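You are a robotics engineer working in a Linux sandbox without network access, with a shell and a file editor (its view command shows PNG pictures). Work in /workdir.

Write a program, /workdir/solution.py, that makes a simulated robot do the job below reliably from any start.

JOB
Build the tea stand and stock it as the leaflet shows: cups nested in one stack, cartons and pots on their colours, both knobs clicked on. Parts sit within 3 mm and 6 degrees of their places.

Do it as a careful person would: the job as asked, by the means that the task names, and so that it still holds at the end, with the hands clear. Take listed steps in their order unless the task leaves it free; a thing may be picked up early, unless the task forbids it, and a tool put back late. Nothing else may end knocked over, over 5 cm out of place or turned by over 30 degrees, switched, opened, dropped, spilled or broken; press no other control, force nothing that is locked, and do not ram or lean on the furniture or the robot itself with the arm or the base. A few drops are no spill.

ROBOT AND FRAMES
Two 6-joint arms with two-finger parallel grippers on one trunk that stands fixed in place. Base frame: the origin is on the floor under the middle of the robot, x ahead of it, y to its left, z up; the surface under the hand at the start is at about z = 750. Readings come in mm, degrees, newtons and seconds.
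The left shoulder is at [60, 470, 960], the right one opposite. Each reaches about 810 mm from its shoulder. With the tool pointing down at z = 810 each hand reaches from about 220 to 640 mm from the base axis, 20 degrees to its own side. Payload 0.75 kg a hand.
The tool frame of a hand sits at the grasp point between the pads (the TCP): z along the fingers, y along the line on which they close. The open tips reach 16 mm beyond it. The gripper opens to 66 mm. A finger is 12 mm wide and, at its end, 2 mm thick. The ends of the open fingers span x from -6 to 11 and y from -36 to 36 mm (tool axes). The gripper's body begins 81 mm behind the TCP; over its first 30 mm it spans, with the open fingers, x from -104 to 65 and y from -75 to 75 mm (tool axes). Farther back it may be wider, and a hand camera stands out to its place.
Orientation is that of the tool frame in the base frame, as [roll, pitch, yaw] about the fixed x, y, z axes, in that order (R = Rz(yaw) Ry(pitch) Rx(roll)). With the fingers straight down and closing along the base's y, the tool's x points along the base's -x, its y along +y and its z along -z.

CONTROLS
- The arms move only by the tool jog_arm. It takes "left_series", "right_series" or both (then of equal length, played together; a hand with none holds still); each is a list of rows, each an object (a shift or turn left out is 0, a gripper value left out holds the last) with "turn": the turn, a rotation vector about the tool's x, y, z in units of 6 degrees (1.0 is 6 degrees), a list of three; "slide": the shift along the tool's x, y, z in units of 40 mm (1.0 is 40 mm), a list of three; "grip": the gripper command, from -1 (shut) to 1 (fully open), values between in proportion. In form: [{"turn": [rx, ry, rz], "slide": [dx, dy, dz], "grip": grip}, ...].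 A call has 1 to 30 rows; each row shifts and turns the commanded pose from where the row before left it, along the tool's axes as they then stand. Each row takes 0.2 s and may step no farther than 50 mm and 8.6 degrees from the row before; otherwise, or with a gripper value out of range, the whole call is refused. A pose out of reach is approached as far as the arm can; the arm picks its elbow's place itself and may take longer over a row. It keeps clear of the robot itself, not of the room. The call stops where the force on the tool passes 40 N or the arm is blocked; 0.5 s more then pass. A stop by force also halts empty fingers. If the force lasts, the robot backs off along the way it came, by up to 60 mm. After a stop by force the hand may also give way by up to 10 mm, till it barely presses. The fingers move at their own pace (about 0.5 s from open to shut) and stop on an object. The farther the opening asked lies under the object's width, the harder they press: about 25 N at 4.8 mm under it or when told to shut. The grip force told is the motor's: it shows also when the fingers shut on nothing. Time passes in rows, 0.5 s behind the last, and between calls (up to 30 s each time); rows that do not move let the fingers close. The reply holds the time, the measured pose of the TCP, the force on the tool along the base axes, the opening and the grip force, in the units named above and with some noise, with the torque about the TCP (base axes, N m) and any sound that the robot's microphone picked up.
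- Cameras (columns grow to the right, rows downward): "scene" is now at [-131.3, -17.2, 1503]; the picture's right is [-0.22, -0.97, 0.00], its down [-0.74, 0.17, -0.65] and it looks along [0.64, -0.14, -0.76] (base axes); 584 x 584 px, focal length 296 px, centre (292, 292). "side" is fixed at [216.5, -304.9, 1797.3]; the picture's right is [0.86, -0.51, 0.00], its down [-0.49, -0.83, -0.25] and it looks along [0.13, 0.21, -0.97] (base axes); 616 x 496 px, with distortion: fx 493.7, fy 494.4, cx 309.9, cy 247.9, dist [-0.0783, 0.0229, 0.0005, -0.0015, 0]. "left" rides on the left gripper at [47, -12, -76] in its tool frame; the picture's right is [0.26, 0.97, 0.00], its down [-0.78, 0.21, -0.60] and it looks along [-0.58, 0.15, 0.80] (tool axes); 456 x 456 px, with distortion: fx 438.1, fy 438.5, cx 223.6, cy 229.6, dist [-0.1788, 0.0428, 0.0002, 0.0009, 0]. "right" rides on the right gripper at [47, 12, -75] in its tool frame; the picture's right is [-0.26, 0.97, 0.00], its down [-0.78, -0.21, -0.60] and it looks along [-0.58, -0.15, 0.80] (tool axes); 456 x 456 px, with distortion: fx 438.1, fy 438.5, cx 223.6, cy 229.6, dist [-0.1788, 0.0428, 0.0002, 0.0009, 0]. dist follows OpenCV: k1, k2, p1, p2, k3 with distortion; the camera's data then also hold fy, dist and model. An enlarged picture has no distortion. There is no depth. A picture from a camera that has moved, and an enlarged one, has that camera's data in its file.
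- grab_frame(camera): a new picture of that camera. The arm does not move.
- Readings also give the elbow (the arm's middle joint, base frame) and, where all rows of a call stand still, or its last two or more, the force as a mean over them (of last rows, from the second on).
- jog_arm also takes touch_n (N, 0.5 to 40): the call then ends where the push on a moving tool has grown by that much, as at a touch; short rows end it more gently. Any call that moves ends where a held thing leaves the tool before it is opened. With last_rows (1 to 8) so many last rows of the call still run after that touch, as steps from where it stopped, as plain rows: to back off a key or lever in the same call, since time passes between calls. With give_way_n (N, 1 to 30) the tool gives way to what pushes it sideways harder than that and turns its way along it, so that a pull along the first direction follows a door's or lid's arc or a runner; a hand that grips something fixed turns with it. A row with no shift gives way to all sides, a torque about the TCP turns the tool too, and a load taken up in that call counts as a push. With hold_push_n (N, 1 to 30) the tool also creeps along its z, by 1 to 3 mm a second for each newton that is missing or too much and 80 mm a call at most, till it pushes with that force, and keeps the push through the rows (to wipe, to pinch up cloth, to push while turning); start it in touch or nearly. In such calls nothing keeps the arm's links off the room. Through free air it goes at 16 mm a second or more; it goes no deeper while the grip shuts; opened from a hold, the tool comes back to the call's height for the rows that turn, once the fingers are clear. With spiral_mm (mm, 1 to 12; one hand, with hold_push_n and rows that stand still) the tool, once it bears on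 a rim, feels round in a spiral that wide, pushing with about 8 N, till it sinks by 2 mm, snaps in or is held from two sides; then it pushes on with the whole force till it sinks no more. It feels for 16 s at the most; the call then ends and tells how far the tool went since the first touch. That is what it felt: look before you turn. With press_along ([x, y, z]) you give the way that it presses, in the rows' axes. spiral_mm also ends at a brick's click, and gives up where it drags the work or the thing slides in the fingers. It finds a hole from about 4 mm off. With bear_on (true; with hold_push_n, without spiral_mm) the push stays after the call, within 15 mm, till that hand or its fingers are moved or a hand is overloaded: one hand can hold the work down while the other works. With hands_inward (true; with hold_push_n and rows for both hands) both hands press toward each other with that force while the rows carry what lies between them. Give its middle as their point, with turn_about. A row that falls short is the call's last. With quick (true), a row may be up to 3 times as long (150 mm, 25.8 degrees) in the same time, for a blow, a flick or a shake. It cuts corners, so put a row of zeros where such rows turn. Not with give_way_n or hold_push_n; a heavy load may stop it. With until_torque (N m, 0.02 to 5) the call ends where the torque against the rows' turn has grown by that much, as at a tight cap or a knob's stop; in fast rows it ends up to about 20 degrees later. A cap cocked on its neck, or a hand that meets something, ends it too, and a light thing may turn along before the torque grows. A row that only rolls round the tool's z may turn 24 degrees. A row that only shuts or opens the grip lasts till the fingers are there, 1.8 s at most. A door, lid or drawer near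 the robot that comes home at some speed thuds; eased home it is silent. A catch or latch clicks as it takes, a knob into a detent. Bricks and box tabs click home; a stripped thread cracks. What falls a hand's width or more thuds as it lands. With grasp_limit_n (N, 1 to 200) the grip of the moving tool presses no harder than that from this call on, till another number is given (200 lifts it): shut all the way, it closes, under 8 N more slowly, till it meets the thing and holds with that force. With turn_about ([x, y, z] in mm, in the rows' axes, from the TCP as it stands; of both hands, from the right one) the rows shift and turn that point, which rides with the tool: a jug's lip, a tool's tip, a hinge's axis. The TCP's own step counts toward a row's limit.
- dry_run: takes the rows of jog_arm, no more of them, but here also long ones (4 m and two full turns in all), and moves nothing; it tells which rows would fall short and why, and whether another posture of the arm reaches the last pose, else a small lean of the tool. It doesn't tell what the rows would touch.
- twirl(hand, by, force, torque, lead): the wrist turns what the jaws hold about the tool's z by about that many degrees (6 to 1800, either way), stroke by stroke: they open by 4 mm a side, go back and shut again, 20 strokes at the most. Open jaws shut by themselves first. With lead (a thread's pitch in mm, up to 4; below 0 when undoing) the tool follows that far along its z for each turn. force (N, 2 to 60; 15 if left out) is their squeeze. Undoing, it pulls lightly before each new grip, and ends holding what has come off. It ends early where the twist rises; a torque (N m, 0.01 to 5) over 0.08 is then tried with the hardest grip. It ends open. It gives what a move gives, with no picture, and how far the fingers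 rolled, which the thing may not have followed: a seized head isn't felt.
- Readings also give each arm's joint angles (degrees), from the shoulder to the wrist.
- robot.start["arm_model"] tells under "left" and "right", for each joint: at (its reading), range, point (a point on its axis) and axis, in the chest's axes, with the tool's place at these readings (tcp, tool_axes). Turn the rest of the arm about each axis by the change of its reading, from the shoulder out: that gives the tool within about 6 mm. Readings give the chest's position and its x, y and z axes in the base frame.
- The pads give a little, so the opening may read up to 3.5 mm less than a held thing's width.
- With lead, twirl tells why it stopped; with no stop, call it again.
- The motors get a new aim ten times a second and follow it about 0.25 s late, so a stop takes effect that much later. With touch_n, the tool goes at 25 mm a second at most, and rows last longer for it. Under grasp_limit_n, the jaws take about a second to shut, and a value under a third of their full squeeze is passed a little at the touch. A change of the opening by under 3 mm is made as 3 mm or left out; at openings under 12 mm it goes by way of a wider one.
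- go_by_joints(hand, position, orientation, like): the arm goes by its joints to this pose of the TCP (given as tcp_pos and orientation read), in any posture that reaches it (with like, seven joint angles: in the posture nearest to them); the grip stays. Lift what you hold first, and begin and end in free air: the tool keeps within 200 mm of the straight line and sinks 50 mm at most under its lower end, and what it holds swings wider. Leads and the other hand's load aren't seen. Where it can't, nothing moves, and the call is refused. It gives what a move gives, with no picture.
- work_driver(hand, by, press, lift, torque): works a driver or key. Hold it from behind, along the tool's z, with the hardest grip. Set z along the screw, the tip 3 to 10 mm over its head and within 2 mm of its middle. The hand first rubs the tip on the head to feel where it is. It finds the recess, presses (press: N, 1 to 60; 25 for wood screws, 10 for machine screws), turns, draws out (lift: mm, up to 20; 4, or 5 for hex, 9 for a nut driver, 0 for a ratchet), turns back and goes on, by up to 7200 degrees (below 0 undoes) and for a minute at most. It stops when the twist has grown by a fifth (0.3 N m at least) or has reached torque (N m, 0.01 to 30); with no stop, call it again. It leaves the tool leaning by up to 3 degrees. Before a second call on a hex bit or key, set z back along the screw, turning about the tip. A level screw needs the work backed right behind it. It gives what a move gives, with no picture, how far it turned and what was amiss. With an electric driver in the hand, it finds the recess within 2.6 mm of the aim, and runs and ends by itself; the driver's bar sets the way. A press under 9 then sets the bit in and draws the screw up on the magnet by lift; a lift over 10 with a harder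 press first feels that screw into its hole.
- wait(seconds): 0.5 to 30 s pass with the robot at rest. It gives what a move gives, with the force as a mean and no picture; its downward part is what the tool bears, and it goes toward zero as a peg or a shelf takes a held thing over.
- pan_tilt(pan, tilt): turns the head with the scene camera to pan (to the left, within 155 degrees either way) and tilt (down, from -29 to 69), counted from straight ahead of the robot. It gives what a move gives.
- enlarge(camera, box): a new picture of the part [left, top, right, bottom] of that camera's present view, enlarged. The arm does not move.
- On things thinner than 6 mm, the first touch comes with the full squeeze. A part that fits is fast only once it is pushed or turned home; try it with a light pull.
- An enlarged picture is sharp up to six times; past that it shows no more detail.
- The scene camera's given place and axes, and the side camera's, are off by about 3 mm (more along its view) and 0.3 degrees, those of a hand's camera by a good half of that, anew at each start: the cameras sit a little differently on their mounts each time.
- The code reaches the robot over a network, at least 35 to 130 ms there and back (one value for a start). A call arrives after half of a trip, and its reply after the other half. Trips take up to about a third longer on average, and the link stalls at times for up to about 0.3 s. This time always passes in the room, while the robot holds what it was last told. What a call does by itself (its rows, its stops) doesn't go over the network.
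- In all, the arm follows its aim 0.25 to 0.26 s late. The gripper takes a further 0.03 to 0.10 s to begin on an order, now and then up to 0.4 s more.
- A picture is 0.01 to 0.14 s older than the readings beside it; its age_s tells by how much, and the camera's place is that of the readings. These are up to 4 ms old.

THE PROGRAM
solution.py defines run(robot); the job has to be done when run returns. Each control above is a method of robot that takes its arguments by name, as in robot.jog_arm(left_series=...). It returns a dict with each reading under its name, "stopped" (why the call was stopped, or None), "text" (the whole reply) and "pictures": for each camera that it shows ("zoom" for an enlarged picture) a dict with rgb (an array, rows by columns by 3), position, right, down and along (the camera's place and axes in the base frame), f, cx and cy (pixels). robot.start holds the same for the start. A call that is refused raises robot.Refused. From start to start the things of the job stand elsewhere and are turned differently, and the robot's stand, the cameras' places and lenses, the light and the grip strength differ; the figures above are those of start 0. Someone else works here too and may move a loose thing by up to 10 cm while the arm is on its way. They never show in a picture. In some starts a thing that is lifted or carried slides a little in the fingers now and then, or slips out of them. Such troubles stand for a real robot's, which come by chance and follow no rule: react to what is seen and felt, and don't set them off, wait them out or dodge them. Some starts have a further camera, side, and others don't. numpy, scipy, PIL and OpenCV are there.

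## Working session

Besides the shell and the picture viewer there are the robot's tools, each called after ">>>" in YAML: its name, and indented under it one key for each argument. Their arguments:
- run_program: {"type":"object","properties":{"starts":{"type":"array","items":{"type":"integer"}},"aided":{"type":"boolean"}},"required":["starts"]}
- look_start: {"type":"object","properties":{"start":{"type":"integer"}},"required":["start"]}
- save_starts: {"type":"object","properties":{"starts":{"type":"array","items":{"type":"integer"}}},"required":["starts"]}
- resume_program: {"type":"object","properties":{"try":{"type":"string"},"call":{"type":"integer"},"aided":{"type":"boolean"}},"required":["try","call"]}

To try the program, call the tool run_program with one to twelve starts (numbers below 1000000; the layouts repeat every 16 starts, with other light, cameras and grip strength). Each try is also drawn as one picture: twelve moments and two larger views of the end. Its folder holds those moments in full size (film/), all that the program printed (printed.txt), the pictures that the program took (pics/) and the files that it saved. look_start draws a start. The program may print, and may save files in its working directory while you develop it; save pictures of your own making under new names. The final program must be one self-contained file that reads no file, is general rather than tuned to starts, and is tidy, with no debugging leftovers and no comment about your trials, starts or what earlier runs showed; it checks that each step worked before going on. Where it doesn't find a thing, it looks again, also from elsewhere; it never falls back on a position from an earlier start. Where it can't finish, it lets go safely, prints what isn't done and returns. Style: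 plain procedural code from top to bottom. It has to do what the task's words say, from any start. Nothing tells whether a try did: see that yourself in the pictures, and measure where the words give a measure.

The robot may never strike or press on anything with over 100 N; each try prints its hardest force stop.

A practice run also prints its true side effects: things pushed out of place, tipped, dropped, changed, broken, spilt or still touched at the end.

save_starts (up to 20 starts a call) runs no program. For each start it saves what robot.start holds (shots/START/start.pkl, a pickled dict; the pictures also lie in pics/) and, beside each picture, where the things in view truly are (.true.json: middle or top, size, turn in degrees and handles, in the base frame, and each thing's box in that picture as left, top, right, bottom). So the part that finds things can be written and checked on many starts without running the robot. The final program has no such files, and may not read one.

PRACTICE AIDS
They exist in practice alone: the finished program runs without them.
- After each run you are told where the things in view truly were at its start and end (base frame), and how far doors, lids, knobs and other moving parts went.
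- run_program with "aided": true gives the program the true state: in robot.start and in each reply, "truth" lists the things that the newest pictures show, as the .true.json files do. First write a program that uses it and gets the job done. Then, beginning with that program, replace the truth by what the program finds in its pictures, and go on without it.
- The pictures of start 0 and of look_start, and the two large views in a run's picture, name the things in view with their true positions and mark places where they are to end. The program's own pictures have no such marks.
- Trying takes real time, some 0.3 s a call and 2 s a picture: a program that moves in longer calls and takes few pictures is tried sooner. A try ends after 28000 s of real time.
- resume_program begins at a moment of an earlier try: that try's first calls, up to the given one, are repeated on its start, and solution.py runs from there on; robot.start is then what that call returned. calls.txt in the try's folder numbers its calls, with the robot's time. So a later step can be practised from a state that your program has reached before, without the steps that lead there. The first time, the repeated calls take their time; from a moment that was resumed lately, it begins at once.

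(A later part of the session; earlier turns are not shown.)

```bash
cd /workdir && cat src/40_arm.py src/50_look.py src/e4.py dev.py
```

```text
# ---------------------------------------------------------------- the arms' build
# Joint angles here: heading, lean of the upper arm, bend of the elbow, forearm roll, wrist bend, tool roll.
# The readings are off by what the frames stand, flange (the joints' zeros), tool and camera come to hold.

def set_up_arm(start, hand):
    model = start["arm_model"][hand]
    chest = pose(start["chest position"], nearest_rotation(start["chest axes"]))
    shoulder, elbow, wrist = np.array(model["point"])[[1, 3, 5]]
    tool = chest @ pose(model["tcp"], nearest_rotation(model["tool_axes"]))
    arm = dict(name=hand, side=1 if hand == "left" else -1, shoulder=pose(apply(chest, shoulder)), aim=tool, reading=tool,
               lengths=(norm(elbow - shoulder), norm(wrist - elbow), norm(model["tcp"] - wrist)), held=None,
               mount=inverse(tool) @ stated_pose(start["pictures"][hand]))
    arm["stand"] = frame(arm["shoulder"], None, (5, 5, 2, 0.4, 0.4, 0.2))
    arm["flange"] = frame(np.eye(4), arm["stand"], (0.8, 0.8, 0.6, 2.2, 2.2, 2.2))
    arm["tool"] = frame(np.eye(4), arm["flange"], TOOL_PLAY)
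    arm["camera"] = frame(arm["mount"], arm["tool"], (1.8, 1.8, 1.8, 0.2, 0.2, 0.2))
    arm["grip"] = frame(np.eye(4), arm["tool"], np.ones(6))
    arm["fingers"] = [frame(np.eye(4), arm["tool"], shape=s, play=0.05) for s in FINGER_SHAPES]
    arm["palm"] = frame(np.eye(4), arm["tool"], shape=palm_shape(arm["side"]))
    arm["limbs"] = [frame(np.eye(4), arm["stand"], shape=s) for s in (UPPER_ARM, FOREARM)]
    ARMS[hand] = arm


def other(arm):
    return ARMS["right" if arm["name"] == "left" else "left"]


def links(arm, q):
    """Poses of upper arm, forearm, wrist housing, wrist and tool about the shoulder; each has its z along the link."""
    upper_length, fore_length, hand_length = arm["lengths"]
    upper = pose(rotation=turn((0, 0, q[0])) @ turn((0, q[1], 0)))
    fore = upper @ pose((0, 0, upper_length), turn((0, q[2], 0)))
    housing = fore @ pose((0, 0, fore_length), turn((0, 0, q[3])))
    wrist = housing @ pose(rotation=turn((0, q[4], 0)))
    return upper, fore, housing, wrist, wrist @ pose((0, 0, hand_length), turn((0, 0, q[5])))


def solve_joints(arm, T):
    """Joint angles, elbow up, that put the tool at T about the shoulder, or as near as the stretched arm gets."""
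    upper, fore, hand = arm["lengths"]
    wrist = T[:3, 3] - hand * T[:3, 2]
    reach = norm(wrist)
    heading = np.degrees(np.arctan2(wrist[1], wrist[0]))
    bend = np.arccos(np.clip((reach ** 2 - upper ** 2 - fore ** 2) / (2 * upper * fore), -1, 1))
    lean = np.arccos(wrist[2] / reach) - np.arctan2(fore * np.sin(bend), upper + fore * np.cos(bend))
    R = (turn((0, 0, heading)) @ turn((0, np.degrees(lean + bend), 0))).T @ T[:3, :3]
    rest = np.arctan2(R[1, 2], R[0, 2]), np.arccos(np.clip(R[2, 2], -1, 1)), np.arctan2(R[2, 1], -R[2, 0])
    return np.r_[heading, np.degrees([lean, bend, *rest])]


def joints_for(arm, T):
    return solve_joints(arm, inverse(arm["stand"]["T"]) @ T)


def tool_at(arm, q):
    return arm["stand"]["T"] @ links(arm, q)[-1]


def strain(q):
    """How awkward a posture is; infinite beyond the joints' ranges."""
    room = np.minimum(q - LOW_JOINTS, HIGH_JOINTS - q)
    return np.inf if room.min() < 0 else float(((1 - np.minimum(room / 16, 1)) ** 2) @ (1, 1, 5, 1, 2, 1))


def note_reading(arm, reading):
    """Moves the frames of an arm to a new reading of its tool's pose."""
    moved = difference(arm["reading"], reading)
    keep = np.exp(-norm(moved[:3]) / 250 - norm(moved[3:]) / 50 - 0.005)
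    arm["tool"]["T"] = step(keep * difference(np.eye(4), arm["tool"]["T"]))
    loosen(arm["tool"], TOOL_PLAY * np.sqrt(1 - keep ** 2), keep)
    arm["reading"] = reading
    arm["q"] = solve_joints(arm, inverse(arm["shoulder"]) @ reading) + arm["flange"]["total"]
    upper, _, housing, _, tool = links(arm, arm["q"])
    gear = [100 * difference(tool, links(arm, arm["q"] + 0.01 * joint)[-1]) for joint in np.eye(6)]
    arm["flange"].update(T=tool, gear=np.transpose(gear))
    arm["limbs"][0]["T"], arm["limbs"][1]["T"] = upper, housing


def note_reply(reply):
    STATE["reply"] = reply
    for hand, arm in ARMS.items():
        roll, pitch, yaw = reply[hand + "_orientation"]
        note_reading(arm, pose(reply[hand + "_tcp_pos"], turn((0, 0, yaw)) @ turn((0, pitch, 0)) @ turn((roll, 0, 0))))
        arm["opening"] = reply[hand + "_gripper_width"]
        for finger, side in zip(arm["fingers"], (1, -1)):
            finger["T"] = pose((0, side * arm["opening"] / 2, 0))


def bodies_of(arm):
    return arm["fingers"] + [arm["palm"]] + arm["limbs"]


# ---------------------------------------------------------------- moving

def jog(arm, aims, stride=30.0, **options):
    """Leads the commanded pose through the aims. Returns why it was stopped, or None."""
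    rows = []
    for A, B in zip([arm["aim"]] + aims, aims):
        shift, spin = B[:3, 3] - A[:3, 3], difference(A, B)[3:]
        count = max(1, int(np.ceil(max(norm(shift), 4.5 * norm(spin)) / stride)))
        for i in range(count):
            axes = A[:3, :3] @ turn(spin * i / count)
            rows.append({"slide": (shift @ axes / count / 40).tolist(), "turn": (spin / count / 6).tolist()})
    arm["aim"] = aims[-1]
    for first in range(0, len(rows), 30):
        reply = STATE["robot"].jog_arm(**{arm["name"] + "_series": rows[first:first + 30]}, **options)
        note_reply(reply)
        if reply["stopped"]:
            arm["aim"] = arm["reading"]
            return reply["stopped"]
    return None


def aim_for(arm, q):
    return arm["shoulder"] @ links(arm, q - arm["flange"]["total"])[-1]


def move(arm, poses, stride=30.0):
    """Moves the tool along straight lines through true poses."""
    return jog(arm, [shifted(aim_for(arm, joints_for(arm, T)), SAG * UP) for T in poses], stride)


def corrected_aim(arm, goal):
    """The aim that makes up for the whole way from the tool's true pose to the goal."""
    now, then = (aim_for(arm, joints_for(arm, T)) for T in (where(arm["tool"]), goal))
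    return pose(arm["aim"][:3, 3] + then[:3, 3] - now[:3, 3], then[:3, :3] @ now[:3, :3].T @ arm["aim"][:3, :3])


def set_opening(arm, opening, **options):
    rows = [{"grip": float(np.clip(opening / 33 - 1, -1, 1))}]
    note_reply(STATE["robot"].jog_arm(**{arm["name"] + "_series": rows}, **options))


# ---------------------------------------------------------------- looking

def take(camera, points=None):
    """A view of a camera: the whole picture, or enlarged so that it just shows the given points."""
    eye, wide = (STATE["scene"] if camera == "scene" else ARMS[camera]["camera"]), STATE["wide"][camera]
    size = np.array(wide["rgb"].shape[1::-1])
    if points is not None:
        X = apply(inverse(where(eye)), points)
        pixels = project(wide, X[X[:, 2] > 20])
    if points is None or not len(pixels) or np.ptp(pixels, axis=0).max() > 0.8 * size.min():
        picture = STATE["robot"].grab_frame(camera=camera)["pictures"][camera]
    else:
        half = max(np.ptp(pixels, axis=0).max() / 2, size.min() / 11.5)
        middle = np.clip((pixels.min(0) + pixels.max(0)) / 2, half, size - half)
        box = np.r_[np.ceil(middle - half), np.floor(middle + half)].astype(int).tolist()
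        picture = STATE["robot"].enlarge(camera=camera, box=box)["pictures"]["zoom"]
    if camera == "scene":
        eye["on"]["T"] = stated_pose(picture)
    else:
        note_reading(ARMS[camera], stated_pose(picture) @ inverse(ARMS[camera]["mount"]))
    return dict(picture, frame=eye, camera=camera)


def around(T, x, y, z):
    """The corners of a box in the axes of a pose."""
    return apply(T, list(itertools.product(x, y, z)))


def known_things():
    return [t for t in THINGS.values() if t["known"]]


def all_bodies():
    return known_things() + [body for arm in ARMS.values() for body in bodies_of(arm)]


def observe(views, things=None):
    """Fits the known things and the arms to views taken together, unless the fit turns out a bad one."""
    things = known_things() if things is None else things
    for thing in things:
        loosen(thing, (0.08, 0.08, 0.03, 0.02, 0.02, 0.03))
    fingers = [finger for view in views if view["camera"] in ARMS and "dist" in view for finger in ARMS[view["camera"]]["fingers"]]
    memory = remember()
    groups = fit(views, things + fingers, all_bodies())
    judged = [g for g in groups if g["thing"]["slot"] is not None]
    bad = [view for view in views if agreement(judged, view=view)[0] < 0.35]
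    if bad:
        restore(memory)
        rest = [view for view in views if not any(view is b for b in bad)]
        return observe(rest, things) if rest else []
    return groups


# ---------------------------------------------------------------- finding things anywhere on the table

def likeness(logs, colours):
    """How well log colours fit expected ones, from 0 to 1, whatever the shading."""
    gap = logs - colours
    shade = gap.mean(-1)
    return np.exp(-0.5 * (((gap - shade[..., None]) ** 2).sum(-1) / 0.2 ** 2 + (np.maximum(abs(shade) - 0.3, 0) / 0.35) ** 2))


def explain(view, cell=4):
    """A view in coarse cells: its log colours without their cast, how far known things explain them, and their depth."""
    logs = np.log(cv2.resize(view["rgb"], None, fx=1 / cell, fy=1 / cell, interpolation=cv2.INTER_AREA) + np.float32(DARK))
    pixels = (np.mgrid[:logs.shape[0], :logs.shape[1]][::-1].reshape(2, -1).T + 0.5) * cell
    C, bodies = where(view["frame"]), all_bodies()
    depth, owner, colour = cast([(b["shape"], where(b)) for b in bodies], C[:3, 3], sight(view, pixels) @ C[:3, :3].T)
    colour = colour.reshape(logs.shape)
    gap = (logs - colour).reshape(-1, 3)
    teal = np.isfinite(gap[:, 0]) & (colour.reshape(-1, 3) @ (-1, 0, 1) > 0.4)
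    wood = np.isfinite(gap[:, 0]) & ~teal
    casts = [np.median(gap[part], axis=0) for part in (teal, wood) if part.sum() > 100]
    logs = logs - (np.mean(casts, axis=0) if casts else 0)
    robot = (owner >= len(known_things())).reshape(logs.shape[:2])
    explained = cv2.dilate(np.nan_to_num(likeness(logs, colour)).astype(np.float32), np.ones((2, 2)))
    depth = np.where(cv2.dilate(robot.astype(np.uint8), np.ones((5, 5))), 0, depth.reshape(robot.shape))
    return dict(view=view, cell=cell, logs=logs, explained=explained, depth=depth.astype(np.float32))


def candidates(thing, sights, resting, yaws, pitch=3.0):
    """Poses on the tray's plane at which a thing would fill unexplained patches of its colour, with their scores."""
    xs, ys = np.arange(-500, 500, pitch), np.arange(-340, 190, pitch)
    tray, body = where(THINGS["tray"]), thing["shape"]
    levels = np.linspace(0, apply(resting, body["corners"])[:, 2].max() if body["height"] is None else body["height"], 13)[1::2]
    reach = np.arange(-int(body["radius"] / pitch) - 5, int(body["radius"] / pitch) + 6) * pitch
    evidence = []
    for s in sights:
        match = np.max([likeness(s["logs"], np.log(np.multiply(c, 0.8) + DARK)) for c in body["colours"]], axis=0)
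        evidence.append((match * (1 - s["explained"]) - 0.3 * (1 - match)).astype(np.float32))
    layers = []
    for z in levels:
        grid = apply(tray, np.dstack(np.meshgrid(xs, ys, z)).reshape(-1, 3))
        total, seen = np.zeros((2, len(ys), len(xs)), np.float32)
        for s, image in zip(sights, evidence):
            X = apply(inverse(where(s["view"]["frame"])), grid)
            pixels = project(s["view"], np.c_[X[:, :2], np.maximum(X[:, 2], 1)]).reshape(len(ys), len(xs), 2)
            open_to_view = read_pixels(s["depth"], pixels / s["cell"]) > norm(X, axis=1).reshape(seen.shape) - 8
            open_to_view &= in_picture(s["view"], pixels)
            total += open_to_view * read_pixels(image, pixels / s["cell"])
            seen += open_to_view
        layers.append(total / np.maximum(seen, 1))
    scores = []
    for yaw in yaws:
        score = 0
        for z, layer in zip(levels, layers):
            gap = distance_to(body, flat(0, 0, 0, yaw) @ resting, np.dstack(np.meshgrid(reach, reach, z)).reshape(-1, 3))
            inside, outside = gap < 1, (gap > 6) & (gap < 13)
            kernel = inside / max(inside.sum(), 1) - 0.7 * outside / max(outside.sum(), 1)
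            score = score + cv2.filter2D(layer, -1, kernel.reshape(len(reach), -1)) / len(levels)
        scores.append(score)
    best, turned = np.max(scores, axis=0), np.argmax(scores, axis=0)
    rows, columns = np.nonzero((best == cv2.dilate(best, np.ones((9, 9)))) & (best > 0.08))
    found = []
    for row, column in zip(rows, columns):
        x, y = xs[column], ys[row]
        on_tray = abs(x) < 372 and -190 < y < 130
        found.append((best[row, column], tray @ flat(x, y, 0 if on_tray else TABLE_Z - TRAY_Z, yaws[turned[row, column]]) @ resting))
    return sorted(found, key=lambda item: -item[0])


def try_pose(thing, T, sigmas, views):
    """Fits a thing from a guessed pose. Returns the share of its edges that the views then show, and their number."""
    put(thing, T, THINGS["tray"], sigmas)
    thing["known"] = True
    return agreement(fit(views, [thing], all_bodies()), thing)


def find(thing, views):
    """Looks for a thing that stands anywhere on the table. Returns whether it is known now."""
    thing["known"] = False
    sights = [explain(view) for view in views]
    yaws = [0] if thing["shape"]["round"] else np.arange(0, 180, 12)
    memory, best, merit = remember(), None, 0.0
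    for score, T in candidates(thing, sights, np.eye(4), yaws)[:4]:
        if score > merit:
            share, count = try_pose(thing, T, (4, 4, 0.3, 0.2, 0.2, 0.2 if thing["shape"]["round"] else 8), views)
            if share > 0.45 and count > 8 and score * share > merit:
                best, merit = remember(), score * share
            restore(memory)
    if best:
        restore(best)
    return thing["known"]


# ---------------------------------------------------------------- the first survey

def tray_in(view):
    """The pose of the tray by the outline of its colour, or None."""
    logs = np.log(cv2.GaussianBlur(view["rgb"], (0, 0), 1) + np.float32(DARK))
    teal = (logs[..., 1] - logs[..., 0] > 0.25) & (logs[..., 2] - logs[..., 0] > 0.25) & (abs(logs[..., 2] - logs[..., 1]) < 0.35)
    count, labels = cv2.connectedComponents(cv2.dilate(teal.astype(np.uint8), np.ones((9, 9))))
    C = where(view["frame"])
    for label in np.argsort(-np.bincount(labels[teal], minlength=count))[:3]:
        rays = sight(view, np.argwhere(teal & (labels == label))[:, ::-1] + 0.5) @ C[:3, :3].T
        rays = rays[rays[:, 2] < -0.1]
        if len(rays) > 200:
            points = C[:2, 3] + rays[:, :2] * ((TRAY_Z + 3 - C[2, 3]) / rays[:, 2:])
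            middle, (width, depth), angle = cv2.minAreaRect(points.astype(np.float32))
            yaw = (angle if width > depth else angle + 90) % 180 - 180
            if abs(max(width, depth) - 744) < 50 and abs(min(width, depth) - 320) < 50:
                return flat(*middle, TRAY_Z, yaw) @ pose((0, 30, 0))
    return None


def table_views():
    """Three enlarged views of the scene camera that cover the tray and the table round it."""
    tray = where(THINGS["tray"])
    return [take("scene", around(tray, (x - 150, x + 150), (-270, 160), (0, 60))) for x in (-270, 0, 270)]


def set_up_things():
    tray = THINGS["tray"] = frame(np.eye(4), None, np.ones(6), shape=SHAPES["tray"], kind="tray", name="tray", known=False)
    for name, kind, _ in PARTS:
        THINGS[name] = frame(np.eye(4), tray, np.ones(6), shape=SHAPES[kind], kind=kind, name=name, known=False, done=False)


def find_kit():
    """Finds the tray, and the wooden parts in their holders. Returns the views of the table, or None."""
    tray, base = THINGS["tray"], THINGS["base"]
    for head in (None, (0, 50), (-25, 50), (25, 50)):
        if head:
            note_reply(STATE["robot"].pan_tilt(pan=head[0], tilt=head[1]))
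        T = tray_in(take("scene"))
        if T is None:
            continue
        put(tray, T, None, (8, 8, 0.1, 0.02, 0.02, 1.2))
        tray["known"] = True
        holders = [THINGS[name] for name, _, home in PARTS if home is not None]
        for name, _, home in PARTS:
            if home is not None:
                put(THINGS[name], T @ home, tray, (0.8, 0.4, 0.1, 0.4, 0.05, 0.15))
                THINGS[name]["known"] = True
        views = table_views()
        if agreement(observe(views, holders))[0] < 0.5:
            continue
        memory, outcomes = remember(), []
        for yaw in (0, 180):
            share, count = try_pose(base, where(tray) @ flat(0, 0, 0, yaw), (15, 8, 0.1, 0.03, 0.03, 2.5), views)
            outcomes.append((share * count, share, remember()))
            restore(memory)
        _, share, memory = max(outcomes, key=lambda outcome: outcome[0])
        restore(memory)
        if share > 0.5:
            return views
    return None


import pickle,time
def run(robot):
    STATE['robot']=robot; start=robot.start
    for h in ('left','right'): set_up_arm(start,h)
    note_reply(start)
    STATE['wide']=start['pictures']
    STATE['scene']=frame(np.eye(4),frame(stated_pose(start['pictures']['scene'])),(3,3,5,.3,.3,.3))
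    set_up_things()
    for arm in ARMS.values():
        q=joints_for(arm,tool_pose([300,arm['side']*520,1080],[0,0,-1],[-1,0,0]))
        jog(arm,[aim_for(arm,arm['q']+(q-arm['q'])*i/12) for i in range(1,13)])
    wide=take('scene'); T=tray_in(wide); print(T[:3,3],yaw_of(T))
    put(THINGS['tray'],T,None,np.ones(6))
    views=table_views()
    pickle.dump((start,STATE['reply'],[{k:v for k,v in w.items() if k!='frame'} for w in [wide]+views]),open('log.pkl','wb'))
import glob,pickle,time,sys,os
for _f in sorted(glob.glob('/workdir/src/[0-9]*.py')):
    exec(compile(open(_f).read(),_f,'exec'))
from PIL import Image
np.set_printoptions(precision=2,suppress=True,linewidth=170)
def draw(view,groups,s=1.5,gain=None):
    im=view['rgb'].astype(float); gain=gain or 230/np.percentile(im,98)
    im=cv2.resize((255*np.clip(im*gain/255,0,1)**.85).astype(np.uint8),None,fx=s,fy=s,interpolation=cv2.INTER_CUBIC)
    for g in groups:
        if g['view'] is view:
            for p,ok in zip(g['pixels'],g.get('good',np.ones(len(g['pixels']),bool))):
                cv2.circle(im,tuple(np.round((p*s-.5)*16).astype(int).tolist()),18,(0,255,0) if ok else (255,0,255),-1,cv2.LINE_AA,4)
    return im
def sheet(ims,f,cols=3):
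    h=max(i.shape[0] for i in ims);w=max(i.shape[1] for i in ims)
    W=np.zeros((h*((len(ims)+cols-1)//cols),w*cols,3),np.uint8)
    for k,i in enumerate(ims): W[k//cols*h:k//cols*h+i.shape[0],k%cols*w:k%cols*w+i.shape[1]]=i
    Image.fromarray(W).save(f)
def edge_report(G,shp,minn=6,thr=0.12):
    "per-edge triangulated offsets in the shape's frame"
    acc={}
    for g in G:
        if g['thing']['shape'] is not shp: continue
        _,J=locate(g,[g['thing']]); Jn=np.einsum('ni,nij->nj',g['across'],J)[:,:3]
        for j,p,e,m,ok in zip(Jn,g['points'],g['edges'],g['miss'],g['good']):
            acc.setdefault(e if e<500 else (500,int(p[2]//12)),[]).append((j,p,m,ok))
    for e,l in sorted(acc.items(),key=lambda a:str(a[0])):
        if len(l)<minn: continue
        J=np.array([a[0] for a in l]);p=np.array([a[1] for a in l]);m=np.array([a[2] for a in l]);ok=np.mean([a[3] for a in l])
        if isinstance(e,tuple):
            r=unit(p*[1,1,0]); print('  sil z',e[1]*12+6,len(l),'dr',np.median(m/(J*r).sum(1)).round(2)); continue
        allp=shp['points'][shp['edges']==e]; t=shp['tangents'][shp['edges']==e]; c=allp.mean(0)
        ring=abs(t.mean(0)).max()<.5
        A=np.c_[(J*unit((p-c)*[1,1,0])).sum(1),J[:,2],J[:,0],J[:,1]] if ring else J
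        x=np.zeros(A.shape[1])
        for _ in range(8):
            w=1/(1+((m-A@x)/.6)**2)**2; H=(A.T*w)@A+np.eye(len(x))*(np.array([1,1,8,8]) if ring else 1.5); x=np.linalg.solve(H,A.T@(w*m))
        if abs(x).max()>thr: print('  ring' if ring else '  line',c.round(1),norm(allp[0]-c).round(1) if ring else t[0].round(1),len(l),round(ok,2),x)
def plot(series,f,w=1300,h=150):
    "series: list of (title, x, [y...])"
    ims=[]
    for title,x,ys in series:
        im=np.full((h,w,3),255,np.uint8); x=np.array(x,float); lo=min(np.min(y) for y in ys); hi=max(np.max(y) for y in ys)+1e-9
        for y,c in zip(ys,[(0,0,0),(220,0,0),(0,140,0),(0,0,220),(200,120,0),(160,0,160)]):
            p=np.c_[10+(x-x.min())/(np.ptp(x)+1e-9)*(w-20),h-6-(np.array(y)-lo)/(hi-lo)*(h-24)]
            cv2.polylines(im,[np.round(p*16).astype(np.int32)],False,c,1,cv2.LINE_AA,4)
        cv2.putText(im,'%s  y %.2f..%.2f  x %.0f..%.0f'%(title,lo,hi,x.min(),x.max()),(4,13),0,.45,(0,0,0),1,cv2.LINE_AA); im[-1]=128; ims.append(im)
    Image.fromarray(np.vstack(ims)).save(f)
```

>>> run_program:
  starts: [0,1,2,3,4,5,6,7]

```text
start 0: the program ran to its end; ended at 9 s after 6 calls; force stops 0; side effects: none; picture: runs/015_start0/film.png
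truly, at the start (base frame, mm): stand base middle [467.0, -141.0, 768.0], turned -91.0 degrees; long wall middle [374.0, -139.0, 783.0], turned -91.0 degrees; long wall middle [321.0, -139.0, 783.0], turned -91.0 degrees; short divider middle [515.0, -347.0, 788.0], turned -91.0 degrees; short divider middle [514.0, -387.0, 788.0], turned -91.0 degrees; tall end panel middle [514.0, -427.0, 833.0], turned -91.0 degrees; tall end panel middle [513.0, -467.0, 833.0], turned -91.0 degrees; top rail middle [570.0, -142.0, 776.0], turned -91.0 degrees; small tea cup middle [321.0, 199.0, 786.0], turned -145.0 degrees; small tea cup middle [441.0, 175.0, 786.0], turned -91.0 degrees; small tea cup middle [548.0, 196.0, 786.0], turned 22.0 degrees; small tea cup middle [355.0, 57.0, 786.0], turned 1.0 degrees; small tea cup middle [429.0, 82.0, 786.0], turned -91.0 degrees; tea carton middle [392.0, -405.0, 794.0], turned -91.0 degrees; tea carton middle [391.0, -465.0, 794.0], turned -91.0 degrees; tea carton middle [410.0, -345.0, 794.0], turned 149.0 degrees
truly, at the end (base frame, mm): stand base middle [467.0, -141.0, 768.0], turned -91.0 degrees; long wall middle [374.0, -139.0, 783.0], turned -91.0 degrees; long wall middle [321.0, -139.0, 783.0], turned -91.0 degrees; short divider middle [515.0, -347.0, 788.0], turned -91.0 degrees; short divider middle [514.0, -387.0, 788.0], turned -91.0 degrees; tall end panel middle [514.0, -427.0, 833.0], turned -91.0 degrees; tall end panel middle [513.0, -467.0, 833.0], turned -91.0 degrees; top rail middle [570.0, -142.0, 776.0], turned -91.0 degrees; small tea cup middle [321.0, 199.0, 786.0], turned -145.0 degrees; small tea cup middle [441.0, 175.0, 786.0], turned -91.0 degrees; small tea cup middle [548.0, 196.0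, 786.0], turned 22.0 degrees; small tea cup middle [355.0, 57.0, 786.0], turned 1.0 degrees; small tea cup middle [429.0, 82.0, 786.0], turned -91.0 degrees; tea carton middle [392.0, -405.0, 794.0], turned -91.0 degrees; tea carton middle [391.0, -465.0, 794.0], turned -91.0 degrees; tea carton middle [410.0, -345.0, 794.0], turned 149.0 degrees
[ 468.65370811 -145.12331605  755.        ] -90.90745544433594

start 1: the program ran to its end; ended at 11 s after 6 calls; force stops 0; side effects: none; picture: runs/015_start1/film.png
truly, at the start (base frame, mm): stand base middle [566.0, -49.0, 768.0], turned -89.0 degrees; long wall middle [473.0, -50.0, 783.0], turned -89.0 degrees; long wall middle [420.0, -51.0, 783.0], turned -89.0 degrees; short divider middle [620.0, -253.0, 788.0], turned -89.0 degrees; short divider middle [620.0, -293.0, 788.0], turned -89.0 degrees; tall end panel middle [620.0, -333.0, 833.0], turned -89.0 degrees; tall end panel middle [621.0, -373.0, 833.0], turned -89.0 degrees; top rail middle [669.0, -48.0, 776.0], turned -89.0 degrees; small tea cup middle [432.0, 265.0, 786.0], turned -89.0 degrees; small tea cup middle [534.0, 293.0, 786.0], turned -93.0 degrees; small tea cup middle [653.0, 290.0, 786.0], turned 34.0 degrees; small tea cup middle [428.0, 172.0, 786.0], turned -89.0 degrees; small tea cup middle [523.0, 173.0, 786.0], turned -89.0 degrees; tea carton middle [513.0, -317.0, 794.0], turned -26.0 degrees; tea carton middle [499.0, -375.0, 794.0], turned -89.0 degrees; tea carton middle [498.0, -255.0, 794.0], turned -89.0 degrees
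truly, at the end (base frame, mm): stand base middle [566.0, -49.0, 768.0], turned -89.0 degrees; long wall middle [473.0, -50.0, 783.0], turned -89.0 degrees; long wall middle [420.0, -51.0, 783.0], turned -89.0 degrees; short divider middle [620.0, -253.0, 788.0], turned -89.0 degrees; short divider middle [620.0, -293.0, 788.0], turned -89.0 degrees; tall end panel middle [620.0, -333.0, 833.0], turned -89.0 degrees; tall end panel middle [621.0, -373.0, 833.0], turned -89.0 degrees; top rail middle [669.0, -48.0, 776.0], turned -89.0 degrees; small tea cup middle [432.0, 265.0, 786.0], turned -89.0 degrees; small tea cup middle [534.0, 293.0, 786.0], turned -93.0 degrees; small tea cup middle [653.0, 290.0, 786.0], turned 34.0 degrees; small tea cup middle [428.0, 172.0, 786.0], turned -89.0 degrees; small tea cup middle [523.0, 173.0, 786.0], turned -89.0 degrees; tea carton middle [513.0, -317.0, 794.0], turned -26.0 degrees; tea carton middle [499.0, -375.0, 794.0], turned -89.0 degrees; tea carton middle [498.0, -255.0, 794.0], turned -89.0 degrees
[564.63634041 -52.52476847 755.        ] -89.30462890863419

start 2: the program ran to its end; ended at 9 s after 6 calls; force stops 0; side effects: none; picture: runs/015_start2/film.png
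truly, at the start (base frame, mm): stand base middle [481.0, -142.0, 768.0], turned -90.0 degrees; long wall middle [388.0, -142.0, 783.0], turned -90.0 degrees; long wall middle [335.0, -142.0, 783.0], turned -90.0 degrees; short divider middle [533.0, -347.0, 788.0], turned -90.0 degrees; short divider middle [533.0, -387.0, 788.0], turned -90.0 degrees; tall end panel middle [534.0, -427.0, 833.0], turned -90.0 degrees; tall end panel middle [534.0, -467.0, 833.0], turned -90.0 degrees; top rail middle [584.0, -141.0, 776.0], turned -90.0 degrees; small tea cup middle [319.0, 178.0, 786.0], turned 171.0 degrees; small tea cup middle [450.0, 200.0, 786.0], turned 152.0 degrees; small tea cup middle [542.0, 196.0, 786.0], turned 6.0 degrees; small tea cup middle [345.0, 80.0, 786.0], turned -90.0 degrees; small tea cup middle [440.0, 80.0, 786.0], turned -90.0 degrees; tea carton middle [336.0, -462.0, 794.0], turned 58.0 degrees; tea carton middle [350.0, -526.0, 789.0], turned -91.0 degrees; tea carton middle [411.0, -347.0, 794.0], turned -90.0 degrees
truly, at the end (base frame, mm): stand base middle [481.0, -142.0, 768.0], turned -90.0 degrees; long wall middle [388.0, -142.0, 783.0], turned -90.0 degrees; long wall middle [335.0, -142.0, 783.0], turned -90.0 degrees; short divider middle [533.0, -347.0, 788.0], turned -90.0 degrees; short divider middle [533.0, -387.0, 788.0], turned -90.0 degrees; tall end panel middle [534.0, -427.0, 833.0], turned -90.0 degrees; tall end panel middle [534.0, -467.0, 833.0], turned -90.0 degrees; top rail middle [584.0, -141.0, 776.0], turned -90.0 degrees; small tea cup middle [319.0, 178.0, 786.0], turned 171.0 degrees; small tea cup middle [450.0, 200.0, 786.0], turned 152.0 degrees; small tea cup middle [542.0, 196.0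, 786.0], turned 6.0 degrees; small tea cup middle [345.0, 80.0, 786.0], turned -90.0 degrees; small tea cup middle [440.0, 80.0, 786.0], turned -90.0 degrees; tea carton middle [336.0, -462.0, 794.0], turned 58.0 degrees; tea carton middle [350.0, -526.0, 789.0], turned -91.0 degrees; tea carton middle [411.0, -347.0, 794.0], turned -90.0 degrees
[ 486.19347798 -144.63931441  755.        ] -89.75328505039215

start 3: the program ran to its end; ended at 11 s after 6 calls; force stops 0; side effects: none; picture: runs/015_start3/film.png
truly, at the start (base frame, mm): stand base middle [471.0, 13.0, 768.0], turned -89.0 degrees; long wall middle [378.0, 13.0, 783.0], turned -89.0 degrees; long wall middle [325.0, 12.0, 783.0], turned -89.0 degrees; short divider middle [524.0, -191.0, 788.0], turned -89.0 degrees; short divider middle [524.0, -231.0, 788.0], turned -89.0 degrees; tall end panel middle [524.0, -271.0, 833.0], turned -89.0 degrees; tall end panel middle [525.0, -311.0, 833.0], turned -89.0 degrees; top rail middle [574.0, 14.0, 776.0], turned -89.0 degrees; small tea cup middle [337.0, 327.0, 786.0], turned -89.0 degrees; small tea cup middle [437.0, 328.0, 786.0], turned -89.0 degrees; small tea cup middle [539.0, 340.0, 786.0], turned 78.0 degrees; small tea cup middle [333.0, 234.0, 786.0], turned -89.0 degrees; small tea cup middle [428.0, 235.0, 786.0], turned -89.0 degrees; tea carton middle [420.0, -241.0, 794.0], turned 98.0 degrees; tea carton middle [417.0, -323.0, 794.0], turned 116.0 degrees; tea carton middle [402.0, -192.0, 794.0], turned -89.0 degrees
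truly, at the end (base frame, mm): stand base middle [471.0, 13.0, 768.0], turned -89.0 degrees; long wall middle [378.0, 13.0, 783.0], turned -89.0 degrees; long wall middle [325.0, 12.0, 783.0], turned -89.0 degrees; short divider middle [524.0, -191.0, 788.0], turned -89.0 degrees; short divider middle [524.0, -231.0, 788.0], turned -89.0 degrees; tall end panel middle [524.0, -271.0, 833.0], turned -89.0 degrees; tall end panel middle [525.0, -311.0, 833.0], turned -89.0 degrees; top rail middle [574.0, 14.0, 776.0], turned -89.0 degrees; small tea cup middle [337.0, 327.0, 786.0], turned -89.0 degrees; small tea cup middle [437.0, 328.0, 786.0], turned -89.0 degrees; small tea cup middle [539.0, 340.0, 786.0], turned 78.0 degrees; small tea cup middle [333.0, 234.0, 786.0], turned -89.0 degrees; small tea cup middle [428.0, 235.0, 786.0], turned -89.0 degrees; tea carton middle [420.0, -241.0, 794.0], turned 98.0 degrees; tea carton middle [417.0, -323.0, 794.0], turned 116.0 degrees; tea carton middle [402.0, -192.0, 794.0], turned -89.0 degrees
[471.74406607  12.95442393 755.        ] -89.5066429078579

start 4: the program ran to its end; ended at 11 s after 6 calls; force stops 0; side effects: none; picture: runs/015_start4/film.png
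truly, at the start (base frame, mm): stand base middle [534.0, 10.0, 768.0], turned -90.0 degrees; long wall middle [441.0, 10.0, 783.0], turned -90.0 degrees; long wall middle [388.0, 10.0, 783.0], turned -90.0 degrees; short divider middle [585.0, -195.0, 788.0], turned -90.0 degrees; short divider middle [585.0, -235.0, 788.0], turned -90.0 degrees; tall end panel middle [585.0, -275.0, 833.0], turned -90.0 degrees; tall end panel middle [585.0, -315.0, 833.0], turned -90.0 degrees; top rail middle [637.0, 10.0, 776.0], turned -90.0 degrees; small tea cup middle [403.0, 325.0, 786.0], turned -90.0 degrees; small tea cup middle [503.0, 325.0, 786.0], turned -90.0 degrees; small tea cup middle [632.0, 348.0, 786.0], turned -171.0 degrees; small tea cup middle [412.0, 218.0, 786.0], turned 105.0 degrees; small tea cup middle [493.0, 232.0, 786.0], turned -90.0 degrees; tea carton middle [463.0, -255.0, 794.0], turned -90.0 degrees; tea carton middle [479.0, -322.0, 794.0], turned 141.0 degrees; tea carton middle [482.0, -192.0, 794.0], turned 135.0 degrees
truly, at the end (base frame, mm): stand base middle [534.0, 10.0, 768.0], turned -90.0 degrees; long wall middle [441.0, 10.0, 783.0], turned -90.0 degrees; long wall middle [388.0, 10.0, 783.0], turned -90.0 degrees; short divider middle [585.0, -195.0, 788.0], turned -90.0 degrees; short divider middle [585.0, -235.0, 788.0], turned -90.0 degrees; tall end panel middle [585.0, -275.0, 833.0], turned -90.0 degrees; tall end panel middle [585.0, -315.0, 833.0], turned -90.0 degrees; top rail middle [637.0, 10.0, 776.0], turned -90.0 degrees; small tea cup middle [403.0, 325.0, 786.0], turned -90.0 degrees; small tea cup middle [503.0, 325.0, 786.0], turned -90.0 degrees; small tea cup middle [632.0, 348.0, 786.0], turned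 -171.0 degrees; small tea cup middle [412.0, 218.0, 786.0], turned 105.0 degrees; small tea cup middle [493.0, 232.0, 786.0], turned -90.0 degrees; tea carton middle [463.0, -255.0, 794.0], turned -90.0 degrees; tea carton middle [479.0, -322.0, 794.0], turned 141.0 degrees; tea carton middle [482.0, -192.0, 794.0], turned 135.0 degrees
[536.7725774    6.75858064 755.        ] -90.03501892089844

start 5: the program ran to its end; ended at 9 s after 6 calls; force stops 0; side effects: none; picture: runs/015_start5/film.png
truly, at the start (base frame, mm): stand base middle [516.0, -138.0, 768.0], turned -91.0 degrees; long wall middle [423.0, -135.0, 783.0], turned -91.0 degrees; long wall middle [370.0, -134.0, 783.0], turned -91.0 degrees; short divider middle [562.0, -344.0, 788.0], turned -91.0 degrees; short divider middle [561.0, -384.0, 788.0], turned -91.0 degrees; tall end panel middle [560.0, -424.0, 833.0], turned -91.0 degrees; tall end panel middle [559.0, -464.0, 833.0], turned -91.0 degrees; top rail middle [619.0, -140.0, 776.0], turned -91.0 degrees; small tea cup middle [412.0, 204.0, 786.0], turned 165.0 degrees; small tea cup middle [493.0, 178.0, 786.0], turned -91.0 degrees; small tea cup middle [607.0, 189.0, 786.0], turned 53.0 degrees; small tea cup middle [363.0, 84.0, 786.0], turned 170.0 degrees; small tea cup middle [470.0, 79.0, 786.0], turned 51.0 degrees; tea carton middle [438.0, -401.0, 794.0], turned -91.0 degrees; tea carton middle [437.0, -461.0, 794.0], turned -91.0 degrees; tea carton middle [440.0, -341.0, 794.0], turned -91.0 degrees
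truly, at the end (base frame, mm): stand base middle [516.0, -138.0, 768.0], turned -91.0 degrees; long wall middle [423.0, -135.0, 783.0], turned -91.0 degrees; long wall middle [370.0, -134.0, 783.0], turned -91.0 degrees; short divider middle [562.0, -344.0, 788.0], turned -91.0 degrees; short divider middle [561.0, -384.0, 788.0], turned -91.0 degrees; tall end panel middle [560.0, -424.0, 833.0], turned -91.0 degrees; tall end panel middle [559.0, -464.0, 833.0], turned -91.0 degrees; top rail middle [619.0, -140.0, 776.0], turned -91.0 degrees; small tea cup middle [412.0, 204.0, 786.0], turned 165.0 degrees; small tea cup middle [493.0, 178.0, 786.0], turned -91.0 degrees; small tea cup middle [607.0, 189.0, 786.0], turned 53.0 degrees; small tea cup middle [363.0, 84.0, 786.0], turned 170.0 degrees; small tea cup middle [470.0, 79.0, 786.0], turned 51.0 degrees; tea carton middle [438.0, -401.0, 794.0], turned -91.0 degrees; tea carton middle [437.0, -461.0, 794.0], turned -91.0 degrees; tea carton middle [440.0, -341.0, 794.0], turned -91.0 degrees
[ 513.75071236 -136.5356439   755.        ] -91.08007049560547

start 6: the program ran to its end; ended at 11 s after 6 calls; force stops 0; side effects: none; picture: runs/015_start6/film.png
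truly, at the start (base frame, mm): stand base middle [479.0, -45.0, 768.0], turned -91.0 degrees; long wall middle [386.0, -44.0, 783.0], turned -91.0 degrees; long wall middle [333.0, -44.0, 783.0], turned -91.0 degrees; short divider middle [528.0, -251.0, 788.0], turned -91.0 degrees; short divider middle [528.0, -291.0, 788.0], turned -91.0 degrees; tall end panel middle [528.0, -331.0, 833.0], turned -91.0 degrees; tall end panel middle [527.0, -371.0, 833.0], turned -91.0 degrees; top rail middle [582.0, -46.0, 776.0], turned -91.0 degrees; small tea cup middle [352.0, 271.0, 786.0], turned -91.0 degrees; small tea cup middle [452.0, 270.0, 786.0], turned -91.0 degrees; small tea cup middle [552.0, 269.0, 786.0], turned -91.0 degrees; small tea cup middle [346.0, 178.0, 786.0], turned -91.0 degrees; small tea cup middle [441.0, 177.0, 786.0], turned -91.0 degrees; tea carton middle [304.0, -60.0, 794.0], turned 178.0 degrees; tea carton middle [405.0, -370.0, 794.0], turned -91.0 degrees; tea carton middle [423.0, -247.0, 794.0], turned 83.0 degrees
truly, at the end (base frame, mm): stand base middle [479.0, -45.0, 768.0], turned -91.0 degrees; long wall middle [386.0, -44.0, 783.0], turned -91.0 degrees; long wall middle [333.0, -44.0, 783.0], turned -91.0 degrees; short divider middle [528.0, -251.0, 788.0], turned -91.0 degrees; short divider middle [528.0, -291.0, 788.0], turned -91.0 degrees; tall end panel middle [528.0, -331.0, 833.0], turned -91.0 degrees; tall end panel middle [527.0, -371.0, 833.0], turned -91.0 degrees; top rail middle [582.0, -46.0, 776.0], turned -91.0 degrees; small tea cup middle [352.0, 271.0, 786.0], turned -91.0 degrees; small tea cup middle [452.0, 270.0, 786.0], turned -91.0 degrees; small tea cup middle [552.0, 269.0, 786.0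], turned -91.0 degrees; small tea cup middle [346.0, 178.0, 786.0], turned -91.0 degrees; small tea cup middle [441.0, 177.0, 786.0], turned -91.0 degrees; tea carton middle [304.0, -60.0, 794.0], turned 178.0 degrees; tea carton middle [405.0, -370.0, 794.0], turned -91.0 degrees; tea carton middle [423.0, -247.0, 794.0], turned 83.0 degrees
[469.28785911 -48.35127097 755.        ] -90.60846710205078

start 7: the program ran to its end; ended at 10 s after 6 calls; force stops 0; side effects: none; picture: runs/015_start7/film.png
truly, at the start (base frame, mm): stand base middle [484.0, -40.0, 768.0], turned -90.0 degrees; long wall middle [391.0, -40.0, 783.0], turned -90.0 degrees; long wall middle [338.0, -40.0, 783.0], turned -90.0 degrees; short divider middle [535.0, -245.0, 788.0], turned -90.0 degrees; short divider middle [535.0, -285.0, 788.0], turned -90.0 degrees; tall end panel middle [535.0, -325.0, 833.0], turned -90.0 degrees; tall end panel middle [535.0, -365.0, 833.0], turned -90.0 degrees; top rail middle [587.0, -40.0, 776.0], turned -90.0 degrees; small tea cup middle [376.0, 288.0, 786.0], turned 56.0 degrees; small tea cup middle [475.0, 276.0, 786.0], turned 80.0 degrees; small tea cup middle [571.0, 280.0, 786.0], turned 129.0 degrees; small tea cup middle [323.0, 154.0, 786.0], turned 1.0 degrees; small tea cup middle [443.0, 182.0, 786.0], turned -90.0 degrees; tea carton middle [413.0, -305.0, 794.0], turned -90.0 degrees; tea carton middle [413.0, -365.0, 794.0], turned -90.0 degrees; tea carton middle [413.0, -245.0, 794.0], turned -90.0 degrees
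truly, at the end (base frame, mm): stand base middle [484.0, -40.0, 768.0], turned -90.0 degrees; long wall middle [391.0, -40.0, 783.0], turned -90.0 degrees; long wall middle [338.0, -40.0, 783.0], turned -90.0 degrees; short divider middle [535.0, -245.0, 788.0], turned -90.0 degrees; short divider middle [535.0, -285.0, 788.0], turned -90.0 degrees; tall end panel middle [535.0, -325.0, 833.0], turned -90.0 degrees; tall end panel middle [535.0, -365.0, 833.0], turned -90.0 degrees; top rail middle [587.0, -40.0, 776.0], turned -90.0 degrees; small tea cup middle [376.0, 288.0, 786.0], turned 56.0 degrees; small tea cup middle [475.0, 276.0, 786.0], turned 80.0 degrees; small tea cup middle [571.0, 280.0, 786.0], turned 129.0 degrees; small tea cup middle [323.0, 154.0, 786.0], turned 1.0 degrees; small tea cup middle [443.0, 182.0, 786.0], turned -90.0 degrees; tea carton middle [413.0, -305.0, 794.0], turned -90.0 degrees; tea carton middle [413.0, -365.0, 794.0], turned -90.0 degrees; tea carton middle [413.0, -245.0, 794.0], turned -90.0 degrees
[485.14957039 -46.22457597 755.        ] -90.43917083740234
```

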